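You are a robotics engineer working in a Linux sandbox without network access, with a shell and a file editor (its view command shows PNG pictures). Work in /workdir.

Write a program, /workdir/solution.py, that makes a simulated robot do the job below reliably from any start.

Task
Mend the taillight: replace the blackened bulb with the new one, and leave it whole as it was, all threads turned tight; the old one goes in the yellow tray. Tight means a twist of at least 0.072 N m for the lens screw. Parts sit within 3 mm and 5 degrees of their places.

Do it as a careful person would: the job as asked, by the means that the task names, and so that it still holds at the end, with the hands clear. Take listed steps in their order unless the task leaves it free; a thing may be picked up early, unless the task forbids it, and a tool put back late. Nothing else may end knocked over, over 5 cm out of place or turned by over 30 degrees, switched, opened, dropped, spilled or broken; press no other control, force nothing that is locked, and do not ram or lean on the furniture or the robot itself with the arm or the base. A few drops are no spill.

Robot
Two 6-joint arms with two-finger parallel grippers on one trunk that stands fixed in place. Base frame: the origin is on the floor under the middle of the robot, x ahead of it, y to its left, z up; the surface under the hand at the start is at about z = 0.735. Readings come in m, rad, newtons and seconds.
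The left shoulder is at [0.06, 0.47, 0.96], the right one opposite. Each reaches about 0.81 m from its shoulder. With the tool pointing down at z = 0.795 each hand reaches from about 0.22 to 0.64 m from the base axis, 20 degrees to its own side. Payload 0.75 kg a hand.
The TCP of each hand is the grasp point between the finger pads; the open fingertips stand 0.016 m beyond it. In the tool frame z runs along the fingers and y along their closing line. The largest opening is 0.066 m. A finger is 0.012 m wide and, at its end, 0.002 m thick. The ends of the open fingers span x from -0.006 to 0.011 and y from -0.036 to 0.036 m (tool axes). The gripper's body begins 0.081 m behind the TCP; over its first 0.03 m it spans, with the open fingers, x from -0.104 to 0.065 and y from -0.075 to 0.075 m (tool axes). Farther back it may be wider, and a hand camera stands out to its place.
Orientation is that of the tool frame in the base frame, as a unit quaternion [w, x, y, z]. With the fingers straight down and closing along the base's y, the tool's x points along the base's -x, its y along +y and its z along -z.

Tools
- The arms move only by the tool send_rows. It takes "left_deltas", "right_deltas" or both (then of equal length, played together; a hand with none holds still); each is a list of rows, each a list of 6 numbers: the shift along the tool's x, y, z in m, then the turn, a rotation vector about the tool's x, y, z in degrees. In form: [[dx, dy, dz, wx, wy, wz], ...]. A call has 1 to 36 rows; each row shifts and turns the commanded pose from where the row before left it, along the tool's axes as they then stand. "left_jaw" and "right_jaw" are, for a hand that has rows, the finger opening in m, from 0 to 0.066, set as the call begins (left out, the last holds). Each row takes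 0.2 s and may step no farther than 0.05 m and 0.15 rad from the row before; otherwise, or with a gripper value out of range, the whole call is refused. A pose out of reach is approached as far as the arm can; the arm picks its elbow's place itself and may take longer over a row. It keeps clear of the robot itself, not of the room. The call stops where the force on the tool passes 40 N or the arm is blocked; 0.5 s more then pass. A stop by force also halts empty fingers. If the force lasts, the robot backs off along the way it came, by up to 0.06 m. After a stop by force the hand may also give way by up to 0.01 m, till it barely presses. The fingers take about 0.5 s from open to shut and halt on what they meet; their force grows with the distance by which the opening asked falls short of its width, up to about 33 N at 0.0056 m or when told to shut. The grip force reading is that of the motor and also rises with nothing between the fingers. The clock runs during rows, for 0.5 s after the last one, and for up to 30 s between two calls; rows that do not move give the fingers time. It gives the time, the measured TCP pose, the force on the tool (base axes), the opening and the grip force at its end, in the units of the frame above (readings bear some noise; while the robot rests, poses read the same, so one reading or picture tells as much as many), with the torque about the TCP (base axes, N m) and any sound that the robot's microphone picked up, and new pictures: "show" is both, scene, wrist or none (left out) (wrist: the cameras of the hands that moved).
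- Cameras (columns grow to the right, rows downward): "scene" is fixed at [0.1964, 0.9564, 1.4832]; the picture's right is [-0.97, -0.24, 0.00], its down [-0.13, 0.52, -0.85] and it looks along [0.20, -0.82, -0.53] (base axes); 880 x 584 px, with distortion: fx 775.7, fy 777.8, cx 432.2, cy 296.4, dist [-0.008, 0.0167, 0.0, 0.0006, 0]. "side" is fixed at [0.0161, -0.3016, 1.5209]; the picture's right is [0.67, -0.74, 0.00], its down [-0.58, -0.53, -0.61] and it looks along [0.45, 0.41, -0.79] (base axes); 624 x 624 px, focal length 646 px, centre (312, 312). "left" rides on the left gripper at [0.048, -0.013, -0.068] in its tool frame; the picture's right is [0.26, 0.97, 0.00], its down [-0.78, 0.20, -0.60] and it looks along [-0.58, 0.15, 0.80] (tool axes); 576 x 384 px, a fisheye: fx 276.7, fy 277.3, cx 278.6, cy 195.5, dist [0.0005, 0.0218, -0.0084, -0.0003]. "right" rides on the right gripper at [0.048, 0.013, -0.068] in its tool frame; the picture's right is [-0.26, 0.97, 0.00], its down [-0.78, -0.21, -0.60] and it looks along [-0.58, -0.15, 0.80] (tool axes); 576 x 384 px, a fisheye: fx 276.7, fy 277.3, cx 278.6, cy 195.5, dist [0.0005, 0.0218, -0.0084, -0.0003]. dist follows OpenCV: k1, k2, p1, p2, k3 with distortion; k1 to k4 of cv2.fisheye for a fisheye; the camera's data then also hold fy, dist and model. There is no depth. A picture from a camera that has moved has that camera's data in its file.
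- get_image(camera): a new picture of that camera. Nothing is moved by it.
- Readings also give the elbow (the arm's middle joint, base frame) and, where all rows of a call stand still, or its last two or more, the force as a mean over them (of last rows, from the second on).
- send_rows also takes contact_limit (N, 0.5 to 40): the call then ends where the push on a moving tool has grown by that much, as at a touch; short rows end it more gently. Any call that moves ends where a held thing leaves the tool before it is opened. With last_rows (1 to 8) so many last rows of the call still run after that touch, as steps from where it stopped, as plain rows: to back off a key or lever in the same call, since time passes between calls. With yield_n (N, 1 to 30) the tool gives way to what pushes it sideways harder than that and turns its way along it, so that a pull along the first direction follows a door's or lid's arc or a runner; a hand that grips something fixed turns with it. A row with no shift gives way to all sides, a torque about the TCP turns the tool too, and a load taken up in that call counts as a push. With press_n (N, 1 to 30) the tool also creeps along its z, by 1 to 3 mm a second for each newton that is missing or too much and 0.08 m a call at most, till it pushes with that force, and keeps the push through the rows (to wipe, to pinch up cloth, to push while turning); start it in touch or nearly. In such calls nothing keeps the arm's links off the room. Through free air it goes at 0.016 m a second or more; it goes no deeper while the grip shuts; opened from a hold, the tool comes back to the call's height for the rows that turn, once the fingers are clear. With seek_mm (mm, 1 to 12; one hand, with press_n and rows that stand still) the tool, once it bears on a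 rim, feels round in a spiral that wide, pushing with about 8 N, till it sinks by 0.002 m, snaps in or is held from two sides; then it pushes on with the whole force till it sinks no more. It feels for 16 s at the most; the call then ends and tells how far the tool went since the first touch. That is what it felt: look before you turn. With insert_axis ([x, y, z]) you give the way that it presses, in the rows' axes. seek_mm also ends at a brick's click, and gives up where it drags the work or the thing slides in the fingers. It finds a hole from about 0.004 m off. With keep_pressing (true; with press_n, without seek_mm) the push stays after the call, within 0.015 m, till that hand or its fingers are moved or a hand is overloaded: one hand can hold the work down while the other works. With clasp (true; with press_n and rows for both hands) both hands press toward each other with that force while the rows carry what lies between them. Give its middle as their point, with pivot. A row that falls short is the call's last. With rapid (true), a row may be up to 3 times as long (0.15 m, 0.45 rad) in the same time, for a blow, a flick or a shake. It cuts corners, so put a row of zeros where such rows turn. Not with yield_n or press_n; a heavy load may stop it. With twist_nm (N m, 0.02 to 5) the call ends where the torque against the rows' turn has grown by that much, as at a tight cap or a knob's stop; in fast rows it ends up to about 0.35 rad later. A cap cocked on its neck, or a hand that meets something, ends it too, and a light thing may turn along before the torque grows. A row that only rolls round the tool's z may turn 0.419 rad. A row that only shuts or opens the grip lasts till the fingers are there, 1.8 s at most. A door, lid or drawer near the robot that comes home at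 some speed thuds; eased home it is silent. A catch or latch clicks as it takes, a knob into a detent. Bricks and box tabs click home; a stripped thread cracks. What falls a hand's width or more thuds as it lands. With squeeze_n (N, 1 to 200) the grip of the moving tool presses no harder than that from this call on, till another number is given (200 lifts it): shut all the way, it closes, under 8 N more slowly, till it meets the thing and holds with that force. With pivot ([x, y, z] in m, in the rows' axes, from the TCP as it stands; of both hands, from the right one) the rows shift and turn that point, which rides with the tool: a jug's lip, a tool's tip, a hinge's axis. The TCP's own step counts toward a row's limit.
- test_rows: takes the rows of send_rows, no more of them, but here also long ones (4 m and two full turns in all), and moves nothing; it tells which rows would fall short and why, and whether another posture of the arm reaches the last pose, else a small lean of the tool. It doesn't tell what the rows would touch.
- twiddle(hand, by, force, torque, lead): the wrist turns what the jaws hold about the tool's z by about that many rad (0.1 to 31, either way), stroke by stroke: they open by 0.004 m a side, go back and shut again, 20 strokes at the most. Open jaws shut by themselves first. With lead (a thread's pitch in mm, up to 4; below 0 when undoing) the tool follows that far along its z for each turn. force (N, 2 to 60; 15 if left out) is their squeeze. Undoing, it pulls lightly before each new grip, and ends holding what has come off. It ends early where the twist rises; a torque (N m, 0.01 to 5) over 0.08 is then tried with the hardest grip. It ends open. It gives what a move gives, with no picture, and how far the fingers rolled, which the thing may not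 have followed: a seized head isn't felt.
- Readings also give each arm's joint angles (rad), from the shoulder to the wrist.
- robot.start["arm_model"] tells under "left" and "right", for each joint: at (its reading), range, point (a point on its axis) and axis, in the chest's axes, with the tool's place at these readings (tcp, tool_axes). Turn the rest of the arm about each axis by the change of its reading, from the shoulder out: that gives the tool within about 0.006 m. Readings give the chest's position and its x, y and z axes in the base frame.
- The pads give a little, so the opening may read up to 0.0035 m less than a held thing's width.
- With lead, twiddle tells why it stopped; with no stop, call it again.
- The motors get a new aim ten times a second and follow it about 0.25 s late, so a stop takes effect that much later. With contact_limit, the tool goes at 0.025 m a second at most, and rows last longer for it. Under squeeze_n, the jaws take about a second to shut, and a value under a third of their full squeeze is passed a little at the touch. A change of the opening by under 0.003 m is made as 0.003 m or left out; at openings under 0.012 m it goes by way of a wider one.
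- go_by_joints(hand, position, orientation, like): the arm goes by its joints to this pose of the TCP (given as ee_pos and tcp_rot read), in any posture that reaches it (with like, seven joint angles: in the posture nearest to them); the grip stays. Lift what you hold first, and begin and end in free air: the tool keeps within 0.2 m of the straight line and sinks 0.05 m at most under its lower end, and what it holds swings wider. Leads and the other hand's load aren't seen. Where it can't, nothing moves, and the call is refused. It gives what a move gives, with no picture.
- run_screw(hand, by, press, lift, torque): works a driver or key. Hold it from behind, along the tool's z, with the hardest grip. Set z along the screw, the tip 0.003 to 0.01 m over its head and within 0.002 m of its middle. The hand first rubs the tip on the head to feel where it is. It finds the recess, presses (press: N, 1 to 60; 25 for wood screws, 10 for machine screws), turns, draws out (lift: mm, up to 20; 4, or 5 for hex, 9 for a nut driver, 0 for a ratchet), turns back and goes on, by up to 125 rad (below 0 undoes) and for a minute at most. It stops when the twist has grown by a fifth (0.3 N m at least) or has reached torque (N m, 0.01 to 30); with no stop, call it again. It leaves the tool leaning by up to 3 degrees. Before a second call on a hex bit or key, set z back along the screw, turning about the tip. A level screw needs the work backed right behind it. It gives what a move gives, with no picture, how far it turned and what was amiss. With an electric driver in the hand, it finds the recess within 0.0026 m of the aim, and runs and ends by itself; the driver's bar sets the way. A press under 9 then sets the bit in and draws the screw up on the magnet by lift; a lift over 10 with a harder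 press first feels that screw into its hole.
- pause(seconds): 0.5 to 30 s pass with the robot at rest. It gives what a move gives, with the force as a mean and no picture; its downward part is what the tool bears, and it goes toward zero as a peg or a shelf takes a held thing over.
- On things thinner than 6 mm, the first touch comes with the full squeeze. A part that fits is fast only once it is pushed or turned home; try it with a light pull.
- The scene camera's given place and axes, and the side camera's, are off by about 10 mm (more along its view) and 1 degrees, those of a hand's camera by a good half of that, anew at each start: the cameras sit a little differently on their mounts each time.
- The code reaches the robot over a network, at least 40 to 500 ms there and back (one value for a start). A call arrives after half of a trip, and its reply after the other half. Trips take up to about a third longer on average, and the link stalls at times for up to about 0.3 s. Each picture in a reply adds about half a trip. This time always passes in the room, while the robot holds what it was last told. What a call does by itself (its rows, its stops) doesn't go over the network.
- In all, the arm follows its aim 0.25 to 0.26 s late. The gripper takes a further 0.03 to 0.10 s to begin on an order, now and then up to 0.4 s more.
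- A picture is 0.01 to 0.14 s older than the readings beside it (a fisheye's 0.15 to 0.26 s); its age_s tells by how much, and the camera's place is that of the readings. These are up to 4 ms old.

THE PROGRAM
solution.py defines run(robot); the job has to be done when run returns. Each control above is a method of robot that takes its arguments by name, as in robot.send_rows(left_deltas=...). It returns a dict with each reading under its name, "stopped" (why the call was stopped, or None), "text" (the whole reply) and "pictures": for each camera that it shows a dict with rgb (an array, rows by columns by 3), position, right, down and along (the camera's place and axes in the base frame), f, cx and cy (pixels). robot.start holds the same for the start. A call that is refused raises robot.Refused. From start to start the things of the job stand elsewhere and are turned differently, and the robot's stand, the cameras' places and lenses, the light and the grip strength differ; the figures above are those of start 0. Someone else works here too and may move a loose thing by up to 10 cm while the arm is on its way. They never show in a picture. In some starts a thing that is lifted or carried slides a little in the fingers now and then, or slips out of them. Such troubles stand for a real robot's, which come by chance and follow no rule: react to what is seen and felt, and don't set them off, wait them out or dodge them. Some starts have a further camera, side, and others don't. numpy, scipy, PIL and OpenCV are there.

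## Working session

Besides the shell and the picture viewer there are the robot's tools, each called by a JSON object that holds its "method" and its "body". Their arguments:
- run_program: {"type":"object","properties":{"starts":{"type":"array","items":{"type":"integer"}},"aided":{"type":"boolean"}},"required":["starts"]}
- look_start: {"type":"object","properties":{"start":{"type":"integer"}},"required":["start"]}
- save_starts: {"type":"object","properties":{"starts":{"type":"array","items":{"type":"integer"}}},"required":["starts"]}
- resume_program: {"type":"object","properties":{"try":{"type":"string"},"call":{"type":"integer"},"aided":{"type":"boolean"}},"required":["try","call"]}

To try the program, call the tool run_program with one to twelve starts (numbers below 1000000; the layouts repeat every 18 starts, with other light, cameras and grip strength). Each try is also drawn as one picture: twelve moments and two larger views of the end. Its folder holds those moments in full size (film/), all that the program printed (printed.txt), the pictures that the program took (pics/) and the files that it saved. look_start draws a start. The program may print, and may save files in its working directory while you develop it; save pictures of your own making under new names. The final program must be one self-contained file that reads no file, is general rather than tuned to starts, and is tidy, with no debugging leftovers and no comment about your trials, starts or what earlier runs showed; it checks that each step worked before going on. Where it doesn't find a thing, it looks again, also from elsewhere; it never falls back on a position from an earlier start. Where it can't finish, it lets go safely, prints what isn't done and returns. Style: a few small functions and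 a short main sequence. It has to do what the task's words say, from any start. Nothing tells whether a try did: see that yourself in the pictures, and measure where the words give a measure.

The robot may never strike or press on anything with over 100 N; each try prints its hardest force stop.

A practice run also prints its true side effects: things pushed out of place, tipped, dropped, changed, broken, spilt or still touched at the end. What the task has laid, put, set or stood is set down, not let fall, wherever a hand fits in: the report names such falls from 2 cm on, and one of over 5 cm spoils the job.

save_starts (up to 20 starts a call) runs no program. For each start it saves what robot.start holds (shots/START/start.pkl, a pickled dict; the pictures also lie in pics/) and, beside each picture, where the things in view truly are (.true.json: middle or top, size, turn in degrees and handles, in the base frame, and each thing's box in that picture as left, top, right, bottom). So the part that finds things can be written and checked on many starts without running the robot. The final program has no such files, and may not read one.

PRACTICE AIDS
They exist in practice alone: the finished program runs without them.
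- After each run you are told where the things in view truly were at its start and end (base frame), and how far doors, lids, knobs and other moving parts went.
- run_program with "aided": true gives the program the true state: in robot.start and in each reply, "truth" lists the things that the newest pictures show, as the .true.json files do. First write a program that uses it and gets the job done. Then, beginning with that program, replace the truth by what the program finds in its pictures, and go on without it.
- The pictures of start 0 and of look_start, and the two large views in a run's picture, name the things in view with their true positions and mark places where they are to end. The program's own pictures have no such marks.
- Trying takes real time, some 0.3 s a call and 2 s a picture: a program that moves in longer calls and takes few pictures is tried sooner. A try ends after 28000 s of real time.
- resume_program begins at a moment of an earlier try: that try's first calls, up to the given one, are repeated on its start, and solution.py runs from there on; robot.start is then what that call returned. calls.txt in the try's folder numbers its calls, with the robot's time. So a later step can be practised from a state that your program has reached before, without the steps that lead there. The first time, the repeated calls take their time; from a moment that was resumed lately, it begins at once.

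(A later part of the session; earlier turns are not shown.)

```bash
cd /workdir; ls dev runs | head -100
```

```text
dev:
C4.pkl
a1.py
a2.py
a3.py
a4.py
a5.py
b1.py
b2.py
b3.py
body.pkl
c1.py
c2.py
c3.py
c4.py
c5.py
c6.py
c7.py
core.py
core_old.py
dbg.py
e1.py
e10.py
e11.py
e12.py
e13.py
e14.py
e15.py
e16.py
e17.py
e18.py
e2.py
e3.py
e4.py
e5.py
e6.py
e7.py
e8.py
e9.py
fing.pkl
fing.py
grip.txt
h.py
j1.py
j2.py
j3.py
kin.py
lens.pkl
lens.py
lib0.py
lib1.py
lib2.py
lib3.py
mk.sh
mont.py
off.py
plan.py
state.pkl
state2.pkl
state3.pkl
steps.py
t1.py
t2.py
t3.py
t4.py
t5.py
t6.py
t7.py
t8.py
t9.py
vis0.py
vision.py
vision_old.py

runs:
002_start0
003_start0
004_start4
005_start11
005_start12
005_start16
005_start5
005_start6
006_start4
007_start11
007_start4
008_start6
009_start6
010_start6
011_start6
012_start6
013_start6
014_start6
015_start6
016_start6
017_start6
018_start6
019_start0
019_start1
019_start2
```

```bash
cd /workdir/dev; cat core.py; cat vision.py
```

```text
"""Mend the taillight: lens off, old bulb into the tray, new bulb in, lens on, both screws tight."""
from itertools import islice

import cv2
import numpy as np
from numpy.linalg import inv, norm
from scipy.ndimage import (binary_closing, binary_opening, distance_transform_edt, gaussian_filter, label,
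                           map_coordinates, maximum_filter, minimum_filter)
from scipy.optimize import least_squares
from scipy.spatial.transform import Rotation


class Trouble(Exception):
    """A step cannot be finished."""


# ---------------------------------------------------------------- geometry

X, Y, Z = np.eye(3)


def frame(position=(0, 0, 0), turn=(0, 0, 0)):
    """A pose from a position and a rotation vector."""
    pose = np.eye(4)
    pose[:3, :3], pose[:3, 3] = cv2.Rodrigues(np.array(turn, float))[0], position
    return pose


def apply(pose, points):
    return np.asarray(points) @ pose[:3, :3].T + pose[:3, 3]


def rotvec(pose):
    return Rotation.from_matrix(pose[:3, :3]).as_rotvec()


def unit(vector):
    return vector / (norm(vector, axis=-1, keepdims=True) + 1e-12)


def bearing(vector):
    return np.arctan2(vector[1], vector[0])


def grid(*axes):
    return np.stack(np.meshgrid(*axes), -1).reshape(-1, len(axes))


def down(position, heading=0.0, tilt=0.0):
    """The tool pointing down and tilted towards a heading; its camera is on the side that it comes from."""
    return frame(position, heading * Z) @ frame(turn=(np.pi - tilt) * Y)


# ---------------------------------------------------------------- arms

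JOINTS = [0, 1, 3, 4, 5, 6]
AXES = np.array([Z, Y, Y, Z, Y, Z])
LINKS = np.array([0 * Z, [0.0595, 0, 0.3], 0.3 * Z, 0 * Z, 0 * Z, 0.2 * Z])
LOWEST = np.array([-3.0, -1.7, 0.5, -2.4, 0.22, -2.95])          # clear of the stops and of the straight postures
HIGHEST = np.array([3.0, 1.2, 3.0, 2.4, 2.1, 2.95])
FRICTION = np.array([0.003, 0.014, 0.011, 0.006, 0.006, 0.004])   # rad by which a joint trails its aim
STIFFNESS = np.array([140, 160, 140, 30, 30, 10.0])               # N m / rad
TIP = 0.016                                                       # fingertips beyond the TCP
MOUNTS = {"left": frame([0.0475, -0.0127, -0.068], [-0.5436, -0.4177, 1.2641]),
          "right": frame([0.0475, 0.0127, -0.068], [-0.4479, -0.5828, 1.7599])}


class Arm:
    """One arm and its camera. `aim` holds the commanded joint angles, `offsets` what their readings lack."""

    def __init__(self, robot, name):
        self.robot, self.name, self.reading = robot, name, robot.start
        model = robot.start["arm_model"][name]
        self.shoulder = np.add(model["point"][1], robot.start["chest position"])
        self.side = np.sign(self.shoulder[1])
        self.signs = np.where(AXES[:, 2], np.sign(model["axis"][0][2]), 1)
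        self.mount, self.offsets, self.calibrated = MOUNTS[name], np.zeros(6), False
        self.aim, self.sag = self.angles(), np.array([0, -0.01, 0.004, 0, 0, 0])

    def read(self, key):
        return np.array(self.reading[f"{self.name}_{key}"])

    def angles(self):
        return self.read("joint angles")[JOINTS] * self.signs

    def chain(self, joints):
        pose = frame(self.shoulder)
        for axis, link, angle in zip(AXES, LINKS, joints):
            pose = pose @ frame(turn=angle * axis) @ frame(link)
        return pose

    def pose(self, joints=None):
        """Where the tool truly is at these joint readings, or now."""
        return self.chain((self.angles() if joints is None else joints) + self.offsets)

    def joints(self, target):
        """The joint readings at which the tool is at a pose."""
        wrist, upper, fore = apply(target, -LINKS[5]) - self.shoulder, norm(LINKS[1]), norm(LINKS[2])
        bend = np.arccos(np.clip((wrist @ wrist - upper ** 2 - fore ** 2) / (2 * upper * fore), -1, 1))
        lift = np.arctan2(norm(wrist[:2]), wrist[2]) - np.arctan2(fore * np.sin(bend), upper + fore * np.cos(bend))
        crank = np.arctan2(LINKS[1, 0], LINKS[1, 2])
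        hand = inv(frame(turn=bearing(wrist) * Z) @ frame(turn=(lift + bend) * Y)) @ target
        turns = bearing(hand[:, 2]), np.arccos(np.clip(hand[2, 2], -1, 1)), bearing(hand[2, :2] * [-1, 1])
        return np.r_[bearing(wrist), lift - crank, bend + crank, turns] - self.offsets

    def margin(self, *targets):
        """By how many rad the joints keep inside their working range at all these poses."""
        joints = np.array([self.joints(target) for target in targets])
        return min((joints - LOWEST).min(), (HIGHEST - joints).min())

    def checked(self, target):
        if self.margin(target) < -0.08:
            raise Trouble(f"the {self.name} arm cannot reach {target[:3, 3].round(3)}")
        return self.joints(target)

    def send(self, path, jaw=None, **options):
        """Run through joint aims, a row each. Tells why it stopped early, if it did."""
        if jaw is not None:
            options[f"{self.name}_jaw"] = float(jaw)
        for first in range(0, len(path), 36):
            poses = [self.chain(joints) for joints in [self.aim, *path[first:first + 36]]]
            steps = [inv(a) @ b for a, b in zip(poses, poses[1:])]
            rows = [np.round(np.r_[step[:3, 3], np.degrees(rotvec(step))], 8).tolist() for step in steps]
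            self.reading = self.robot.send_rows(**{f"{self.name}_deltas": rows}, **options)
            if self.reading["stopped"]:
                self.aim = self.angles()
                return self.reading["stopped"]
            self.aim = path[first:first + 36][-1]

    def towards(self, goal, rate=0.1):
        """Joint aims from the present one to a goal, at so many rad a row."""
        change = np.abs(goal - self.aim)
        return list(np.linspace(self.aim, goal, int(max(change[:3].sum() * 1.6, change.sum()) / rate) + 2)[1:])

    def go(self, goal, rate=0.1, **options):
        return self.send(self.towards(goal, rate) + [goal], **options)

    def roll_to(self, wrist, rate=0.41, **options):
        return self.send(self.towards(np.r_[self.aim[:5], wrist], rate), **options)

    def travel(self, target):
        """Go to a pose through free air, by the joints."""
        goal, like = self.checked(target) + self.sag, np.zeros(7)
        pose, like[JOINTS] = self.chain(goal), goal * self.signs
        turn = np.roll(Rotation.from_matrix(pose[:3, :3]).as_quat(), 1)
        self.reading = self.robot.go_by_joints(hand=self.name, position=pose[:3, 3].tolist(),
                                               orientation=turn.tolist(), like=like.tolist())
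        self.aim = self.angles() if self.reading["stopped"] else goal

    def move(self, target, step=0.02, **options):
        """Go straight to a pose."""
        start = self.pose(self.aim - self.sag)
        shift, twist = target[:3, 3] - start[:3, 3], rotvec(inv(start) @ target)
        if twist[2] * (self.joints(target)[5] - self.aim[5]) < -4:
            twist *= 1 - 2 * np.pi / norm(twist)
        shares = np.linspace(0, 1, int(max(norm(shift) / step, norm(twist) / 0.1)) + 2)[1:]
        path = [self.checked(frame(t * shift) @ start @ frame(turn=t * twist)) + self.sag for t in shares]
        return self.send(path + path[-1:], **options)

    def rise(self, height, **options):
        return self.move(frame(height * Z) @ self.pose(self.aim - self.sag), **options)

    def reach(self, target, across=0.0015, upright=0.002, tries=4):
        """Come to rest at a pose, helping each joint over its friction. Tells whether it got there."""
        goal, sag = self.checked(target), self.sag
        if np.abs(goal - self.angles()).max() > 0.06 and self.move(target):
            return False
        for _ in range(tries):
            pushed = goal + sag + FRICTION * np.clip((goal - self.angles()) / 0.004, -1, 1)
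            if self.send(self.towards(pushed) + [pushed] * 2 + [goal + sag]):
                return False
            error, miss = self.pose()[:3, 3] - target[:3, 3], goal - self.angles()
            sag = sag + 0.35 * miss / max(1, np.abs(miss / FRICTION).max() / 2)
            if norm(error[:2]) < across and abs(error[2]) < upright:
                self.sag = sag
                return True
        return False

    def loaded(self, force, aim):
        """The joint aims at which the tool, held where it is, pushes downward by so much more than at this aim."""
        sink = np.array([self.pose()[2, 3] - self.pose(self.angles() + 1e-4 * e)[2, 3] for e in np.eye(6)]) / 1e-4
        return aim + sink * force / STIFFNESS

    def press(self, force):
        return self.go(self.loaded(force, self.aim), 0.03)

    def grip(self, opening, squeeze=200, rows=1):
        """Set the jaws and tell their gap."""
        self.send([self.aim] * rows, opening, squeeze_n=squeeze)
        return float(self.read("finger_gap"))

    def look(self):
        self.send([self.aim] * 2, show="wrist")
        return View(self.reading["pictures"][self.name], self)


# ---------------------------------------------------------------- pictures

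BRIGHTER, WARMER = np.array([0.6, 0.6, 0.6]), np.array([1.2, 0.3, -1.5])
SPOKES = np.array([[np.cos(a), np.sin(a)] for a in np.arange(24) * np.pi / 12])
PITCH = 0.0015
MAP = np.stack(np.meshgrid(np.arange(0.14, 0.6, PITCH), np.arange(-0.46, 0.46, PITCH), 0.0), -1)[:, :, 0]
FINGER_PARTS = [
    [[-0.0012, 0, TIP], [0.0086, 0, TIP], [0.0086, 0.0021, TIP], [0.018, 0.02, -0.028], [-0.022, 0.005, -0.044],
     [0.018, 0.004, -0.044]],
    [[0.02, 0.003, -0.03], [0.02, 0.022, -0.024], [0.02, 0.036, -0.03], [0.02, 0.042, -0.05], [0.02, 0.06, -0.075],
     [-0.03, 0.0, -0.08], [-0.02, 0.003, -0.04]]]


class View:
    """A picture of a hand's fisheye camera with the pose that it was taken from."""

    def __init__(self, picture, arm):
        self.joints, self.tool, self.gap = arm.angles(), arm.pose(), float(arm.read("finger_gap"))
        self.camera = self.tool @ arm.mount
        self.focal, self.centre = np.array([picture["f"], picture["fy"]]), np.array([picture["cx"], picture["cy"]])
        self.lens = np.r_[picture["dist"][3::-1], 1]
        self.rgb = gaussian_filter(picture["rgb"].astype(float), (0.7, 0.7, 0))
        self.clear = self.without_fingers()

    def without_fingers(self):
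        """Mask of what the fingers and the lens's dark corners leave free."""
        free = np.zeros(self.rgb.shape[:2], np.uint8)
        cv2.circle(free, self.centre.astype(int), 296, 1, -1)
        free[[0, -1]] = free[:, [0, -1]] = 0
        for side in (-1, 1):
            for part in FINGER_PARTS:
                corners = self.pixels(apply(self.tool, (np.array(part) + self.gap / 2 * Y) * [1, side, 1]))
                cv2.fillConvexPoly(free, cv2.convexHull(np.int32(corners)), 0)
        return cv2.erode(free, np.ones((7, 7))).astype(float)

    def pixels(self, points, camera=None):
        local = apply(inv(self.camera if camera is None else camera), points)
        radius = norm(local[..., :2], axis=-1, keepdims=True) + 1e-12
        angle = np.arctan2(radius, local[..., 2:])
        return local[..., :2] / radius * angle * np.polyval(self.lens, angle ** 2) * self.focal + self.centre

    def rays(self, pixels):
        plane = (np.asarray(pixels) - self.centre) / self.focal
        angle = radius = norm(plane, axis=-1, keepdims=True)
        for _ in range(8):
            angle = radius / np.polyval(self.lens, angle ** 2)
        return np.concatenate([unit(plane) * np.sin(angle), np.cos(angle)], -1) @ self.camera[:3, :3].T

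    def plan(self, image, height):
        """An image of this view as a map of the bench at a height; zero where it is out of sight."""
        pixels = self.pixels(MAP + height * Z).astype(np.float32)
        return cv2.remap((image.T * self.clear.T).T, pixels, None, cv2.INTER_LINEAR)

    def slopes(self, image=None):
        """The smoothed gradient, by row, column, channel and direction."""
        smooth = gaussian_filter(self.rgb if image is None else image, (1.5, 1.5, 0))
        return np.stack([np.gradient(smooth, axis=1), np.gradient(smooth, axis=0)], -1)

    def outline(self, edges, camera=None):
        """Pixels and picture normals of edge samples."""
        ends = self.pixels(edges, camera)
        return ends[:, 0], unit(ends[:, 1] - ends[:, 0])[:, ::-1] * [-1, 1]

    def snap(self, pixels, normals, tones, reach):
        """The strongest edge of the right tone near each pixel along its normal, and a weight for it."""
        steps = np.arange(-reach - 1, reach + 1.01, 0.5)
        colours = sample(self.rgb, pixels[:, None] + normals[:, None] * steps[:, None])
        change = strength(colours[:, 2:] - colours[:, :-2], tones[:, None])
        best, rows = change[:, 1:-1].argmax(1) + 1, np.arange(len(pixels))
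        before, peak, after = (change[rows, best + k] for k in (-1, 0, 1))
        offset = steps[best + 1] + 0.25 * np.clip((before - after) / np.minimum(before - 2 * peak + after, -1e-9), -1, 1)
        return pixels + normals * offset[:, None], np.clip(peak / 10, 0, 1) * (peak >= before) * (peak >= after)


def strength(change, tones):
    """How much of a change of colour goes the way of the tone; with no tone, any change counts."""
    return np.where(tones.any(-1), (change * tones).sum(-1), norm(change, axis=-1))


def sample(image, pixels):
    """Interpolated values of a picture."""
    if image.ndim == 3:
        return np.stack([sample(image[..., c], pixels) for c in range(image.shape[2])], -1)
    return map_coordinates(image, [pixels[..., 1], pixels[..., 0]], order=1, mode="nearest")


def nearest(image, pixels):
    column, row = np.moveaxis(np.round(pixels).astype(int), -1, 0)
    return image[np.clip(row, 0, image.shape[0] - 1), np.clip(column, 0, image.shape[1] - 1)]


def edges_along(points, spacing):
    """Edge samples (a point and one just beyond it) along a line of points."""
    points = np.array(points, float)
    way = np.r_[0, np.cumsum(norm(np.diff(points, axis=0), axis=1))]
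    at = np.arange(spacing / 2, way[-1] - 1e-4, spacing)[:, None] + [0, 1e-4]
    return np.stack([np.interp(at, way, column) for column in points.T], -1)


def rounded(half_x, half_y, radius, height=0.0, spacing=0.004):
    """Edge samples round a level rectangle with round corners."""
    points = [[x * (half_x - radius) + radius * np.cos(a), y * (half_y - radius) + radius * np.sin(a), height]
              for k, (x, y) in enumerate([(1, 1), (-1, 1), (-1, -1), (1, -1)])
              for a in np.linspace(k, k + 1, 12) * np.pi / 2]
    return edges_along(points + points[:1], spacing)


def finger_edges(gap):
    """The outline of the two fingertips in the tool frame, with the dark side always on the same hand."""
    inner = [[-0.01, 0.0024, -0.0094], [-0.0021, 0.0002, 0.0134]]
    end = [[0.0, 0, TIP], [0.0076, 0, TIP]]
    outer = [[0.009, 0.0028, 0.0142], [0.012, 0.0087, -0.0002]]
    one = np.vstack([edges_along(line, 0.0013) for line in (inner, end, outer)]) + gap / 2 * Y
    return np.vstack([one * [1, -1, 1], one[:, ::-1]])


def fit_mount(mount, views):
    """Where the camera truly sits on the hand, from the fingertips in these views."""
    def moved(change):
        return frame(change[:3]) @ mount @ frame(turn=change[3:])

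    def errors(change):
        return np.concatenate([weight * ((view.pixels(points, moved(change)) - seen) * normals).sum(1) / 0.3
                               for view, points, normals, seen, weight in matches] + [change / 0.007])

    span = np.arange(-0.018, 0.0181, 0.001)
    shifts, score = grid(span, span, span[::2]), 0
    for view in views[:4]:
        pixels, normals = view.outline(finger_edges(view.gap), mount)
        slopes = view.slopes(np.log(view.rgb.max(2, keepdims=True) + 10))[:, :, 0]
        found = nearest(slopes, view.pixels(finger_edges(view.gap)[:, 0] - shifts[:, None], mount))
        score = score + np.clip((found * normals).sum(-1), -0.03, 0.1).sum(1)
    change = np.r_[shifts[np.argmax(score)], 0, 0, 0]
    for reach in (4, 3, 2, 2):
        matches = []
        for view in views:
            edges = finger_edges(view.gap)
            pixels, normals = view.outline(edges, moved(change))
            matches.append((view, edges[:, 0], normals, *view.snap(pixels, normals, BRIGHTER[None], reach)))
        change = least_squares(errors, change, loss="cauchy", x_scale=[1e-3] * 3 + [1e-2] * 3).x
    weights = np.concatenate([match[4] for match in matches])
    return moved(change), np.mean((np.abs(errors(change)[:-6]) < 2) & (weights > 0.3))


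def search(view, shape, pose, width, turn):
    """The pose within a width and a turn of the given one at which a shape's edges show best."""
    slopes, best = view.slopes() * view.clear[..., None, None], (-1, pose)
    span = np.linspace(-width, width, 2 * int(min(width / 0.001, 16)) + 1)
    shifts = grid(span, span, [0])
    for rise, yaw in grid(np.linspace(-1, 1, 5) * min(width / 2, 0.015), np.arange(-turn, turn + 0.001, 0.035)):
        trial = pose @ frame(rise * Z, yaw * Z)
        edges, tones = apply(trial, shape[0][::2]), shape[1][::2]
        found = nearest(slopes, view.pixels(edges[:, 0] + (shifts @ trial[:3, :3].T)[:, None]))
        score = np.clip(strength((found * view.outline(edges)[1][:, None]).sum(-1), tones), 0, 10).sum(1)
        if score.max() > best[0]:
            best = score.max(), trial @ frame(shifts[score.argmax()])
    return best[1]


def fit(views, shape, pose, tilt=0.02, rise=0.004):
    """Refine a thing's pose on its edges. Gives the pose and the share of the edges in sight that agree."""
    (edges, tones), change, spread = shape, np.zeros(6), np.array([0.02, 0.02, rise, tilt, tilt, 0.1]) / 3

    def errors(change):
        trial = pose @ frame(change[:3], change[3:])
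        return np.concatenate([weight * ((view.pixels(apply(trial, points)) - seen) * normals).sum(1) / 0.4
                               for view, points, normals, seen, weight in matches] + [change / spread])

    for reach in (5, 3, 2, 2):
        trial, matches = pose @ frame(change[:3], change[3:]), []
        for view in views:
            pixels, normals = view.outline(apply(trial, edges))
            seen = nearest(view.clear, pixels) > 0
            snapped = view.snap(pixels[seen], normals[seen], tones[seen], reach)
            matches.append((view, edges[seen, 0], normals[seen], *snapped))
        change = least_squares(errors, change, loss="soft_l1", x_scale=[1e-3] * 3 + [1e-2] * 3).x
    weights = np.concatenate([match[4] for match in matches])
    agreeing = np.sum((np.abs(errors(change)[:-6]) < 2) & (weights > 0.3))
    return pose @ frame(change[:3], change[3:]), agreeing / max(len(weights), 25)


def disc(view, image, point, radius, width):
    """The ray to the middle of a round spot that is darker in this image than its ground, and its contrast."""
    along = unit(point - view.camera[:3, 3])
    across = unit(np.cross(view.camera[:3, 1], along))
    plane, pitch = np.array([across, np.cross(along, across)]), radius / 16
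    span = np.arange(-width, width, 2 * pitch)
    centres = grid(span, span)

    def at(places):
        return sample(image, view.pixels(point + places @ plane))

    steps = at(centres[:, None] + 1.25 * radius * SPOKES) - at(centres[:, None] + 0.75 * radius * SPOKES)
    contrast = np.sort(steps, axis=1)[:, :16].mean(1)
    circle = np.r_[centres[contrast.argmax()], radius]
    for _ in range(3):
        radii = circle[2] + np.linspace(-0.3, 0.3, 25) * radius
        rise = np.clip(np.gradient(at(circle[:2] + SPOKES[:, None] * radii[:, None]), axis=1), 0, None) ** 3 + 1e-12
        rim = circle[:2] + SPOKES * ((rise * radii).sum(1) / rise.sum(1))[:, None]
        circle = least_squares(lambda c: (norm(rim - c[:2], axis=1) - c[2]) / pitch, circle, loss="soft_l1", x_scale=1e-3).x
    return unit(point + circle[:2] @ plane - view.camera[:3, 3]), contrast.max()


def crossing(views, rays):
    """The point nearest to the rays of these views, and by how much they miss it."""
    parts = [(np.eye(3) - np.outer(ray, ray), view.camera[:3, 3]) for view, ray in zip(views, rays)]
    point = np.linalg.solve(sum(p for p, _ in parts), sum(p @ origin for p, origin in parts))
    return point, max(norm(p @ (point - origin)) for p, origin in parts)


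def redness(rgb):
    """High on the red lens, low on yellow and brass, about zero on all else."""
    return np.log(rgb + 8) @ [1, -2, 1]


def ring(plan, radius):
    """For each cell of a map, the values of twelve cells round it, sorted."""
    shifts = np.round(radius / PITCH * SPOKES[::2]).astype(int)
    return np.sort([np.roll(plan, shift, (0, 1)) for shift in shifts], axis=0)


def ellipse(middle, half_x, half_y):
    angles = np.linspace(0, 2 * np.pi, 61)[:, None]
    return edges_along(middle + half_x * np.cos(angles) * X + half_y * np.sin(angles) * Y, min(0.004, 0.6 * half_y))


def shape_of(*parts):
    """Edge samples and their tones, from (edges, tone) pairs."""
    return np.vstack([edges for edges, _ in parts]), np.vstack([[tone] * len(edges) for edges, tone in parts])


# The taillight's frame has its origin in the middle of the seated lens's top, x along it and the tab on -y.
SCREWS = (-0.046, 0.046)
PLATE, TAB = rounded(0.071, 0.0335, 0.017, -0.0382), rounded(0.0346, 0.0467, 0.0068, -0.0474)
LENS = shape_of((rounded(0.0649, 0.0279, 0.0115), 0 * X))
BODY = shape_of((PLATE[(PLATE[:, 0, 1] > -0.032) | (np.abs(PLATE[:, 0, 0]) > 0.039)], WARMER),
                (TAB[TAB[:, 0, 1] < -0.036], WARMER), (ellipse(-0.0351 * Z, 0.035, 0.023), -BRIGHTER),
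                *[(ellipse([x, 0, -0.0075], 0.0024, 0.0024), BRIGHTER) for x in SCREWS])
TABLE, BOARD, TOP = 0.735, 0.745, 0.795     # heights of the table, the board and the seated lens
HEAD = 0.0025                               # of the middle of a screw's head over the lens


def see_screws(view, height=TOP):
    """The rays to the two screw heads, as pale spots in the red the right way apart; or None."""
    image = redness(view.rgb)
    red = gaussian_filter(view.plan(image, height), 0.7)
    spot = ring(red, 0.008)[1] - np.maximum(red, 0)
    found = (spot > 0.1) & (spot == maximum_filter(spot, 9))
    points, scores = MAP[found] + height * Z, spot[found]
    pairs = np.minimum(scores, scores[:, None]) * (np.abs(norm(points - points[:, None], axis=-1) - 0.095) < 0.02)
    if not pairs.any():
        return None
    ends = sorted(points[list(np.unravel_index(pairs.argmax(), pairs.shape))], key=lambda point: -point[1])
    return np.array([disc(view, image, point, 0.0043, 0.004)[0] for point in ends])


def lens_between(view, rays):
    """The lens's pose from the rays to its screws; their spacing tells the height."""
    ends = rays / -rays[:, 2:]
    ends = view.camera[:3, 3] + ends * 0.092 / norm(ends[1] - ends[0])
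    return frame(ends.mean(0) - HEAD * Z, bearing(ends[1] - ends[0]) * Z)


def largest(mask):
    labels = label(mask)[0]
    return mask & (labels == np.bincount(labels[mask], minlength=1).argmax())


def bare_ground(views):
    """Maps of the bare board and the bare table: the largest warm and cool regions without an edge."""
    seen = edges = warmth = 0
    for view in views:
        colours = gaussian_filter(view.plan(np.log(view.rgb + 8), BOARD), (1, 1, 0))
        whole = minimum_filter(view.plan(view.clear, BOARD), 9) > 0.99
        change = norm(np.gradient(colours - 0.6 * colours.mean(2, keepdims=True), axis=(0, 1)), axis=(0, 3))
        seen, edges, warmth = seen + whole, edges + whole * (change > 0.042), warmth + whole * (colours @ (X - Z))
    things = label((seen == 0) | (edges > 0))[0]
    plain = binary_opening((things == 0) | (np.bincount(things.ravel())[things] < 120), iterations=2)
    return largest(plain & (warmth > 0)), largest(plain & (warmth < 0))


def see_tray(view):
    """The middle of the tray's floor, if its whole rim is in view."""
    yellow = largest(view.plan(redness(view.rgb), 0.772) < -0.5)
    if yellow.sum() * PITCH ** 2 > 0.003:
        middle, size, _ = cv2.minAreaRect(np.float32(MAP[yellow][:, :2]))
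        return np.r_[middle, BOARD + 0.004], norm(np.sort(size) - [0.09, 0.11]) < 0.02


GLASS, STUB = 0.0115, 0.0275     # a bulb's radius, and how far its stub ends from the middle of the glass


def see_glass(view):
    """Where the new bulb's glass lies: a white spot on the board with brass beside it; or None."""
    white = gaussian_filter(view.plan(np.log(view.rgb.min(2) + 8), BOARD + GLASS), 1)
    brass = gaussian_filter(view.plan(-redness(view.rgb), BOARD + GLASS), 1)
    spot = np.minimum(white, ring(white, 0.005)[0]) - ring(white, 0.019)[-3]
    spot *= (ring(brass, 0.016)[-1] > 0.3) & (ring(brass, 0.04)[-2] < 0.3) & (brass < 0.15) & (ring(white, 0.019)[0] > 1)
    return MAP[np.unravel_index(spot.argmax(), spot.shape)] + (BOARD + GLASS) * Z if spot.max() > 0.12 else None


def stub_direction(views, glass):
    """The way from the middle of a bulb's glass to its stub, and the share of the stub that shows as brass."""
    directions = np.array([[np.cos(a) * np.cos(b), np.sin(a) * np.cos(b), np.sin(b)]
                           for a, b in grid(np.arange(0, 6.28, 0.15), np.arange(-1.5, 1.51, 0.15))])
    for _ in range(2):
        score = area = 0
        for view in views:
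            eye = view.camera[:3, 3]
            pixels = grid(np.arange(0, 576, 2), np.arange(0, 384, 2))
            off = norm(np.cross(view.rays(pixels), glass - eye), axis=1)
            pixels = pixels[(off > GLASS) & (off < 0.032) & (nearest(view.clear, pixels) > 0)]
            rays, brass = view.rays(pixels), np.clip(-nearest(redness(view.rgb), pixels) / 0.15 - 1.3, 0, 1)
            cover = 0
            for along, radius in ((0.0145, 0.0072), (0.019, 0.0058), (0.0228, 0.0055)):
                centres = glass + along * directions - eye
                gaps = np.sqrt(np.maximum((centres ** 2).sum(1)[:, None] - (centres @ rays.T) ** 2, 0))
                cover = np.maximum(cover, np.clip((radius - gaps) / 0.001 + 0.5, 0, 1))
            score, area = score + cover @ (2 * brass - 1), area + cover.sum(1)
        best, share = directions[score.argmax()], (score / np.maximum(area, 30))[score.argmax()] / 2 + 0.5
        directions = unit(best + grid(*[np.linspace(-0.15, 0.15, 11)] * 3))
    return best, share
```

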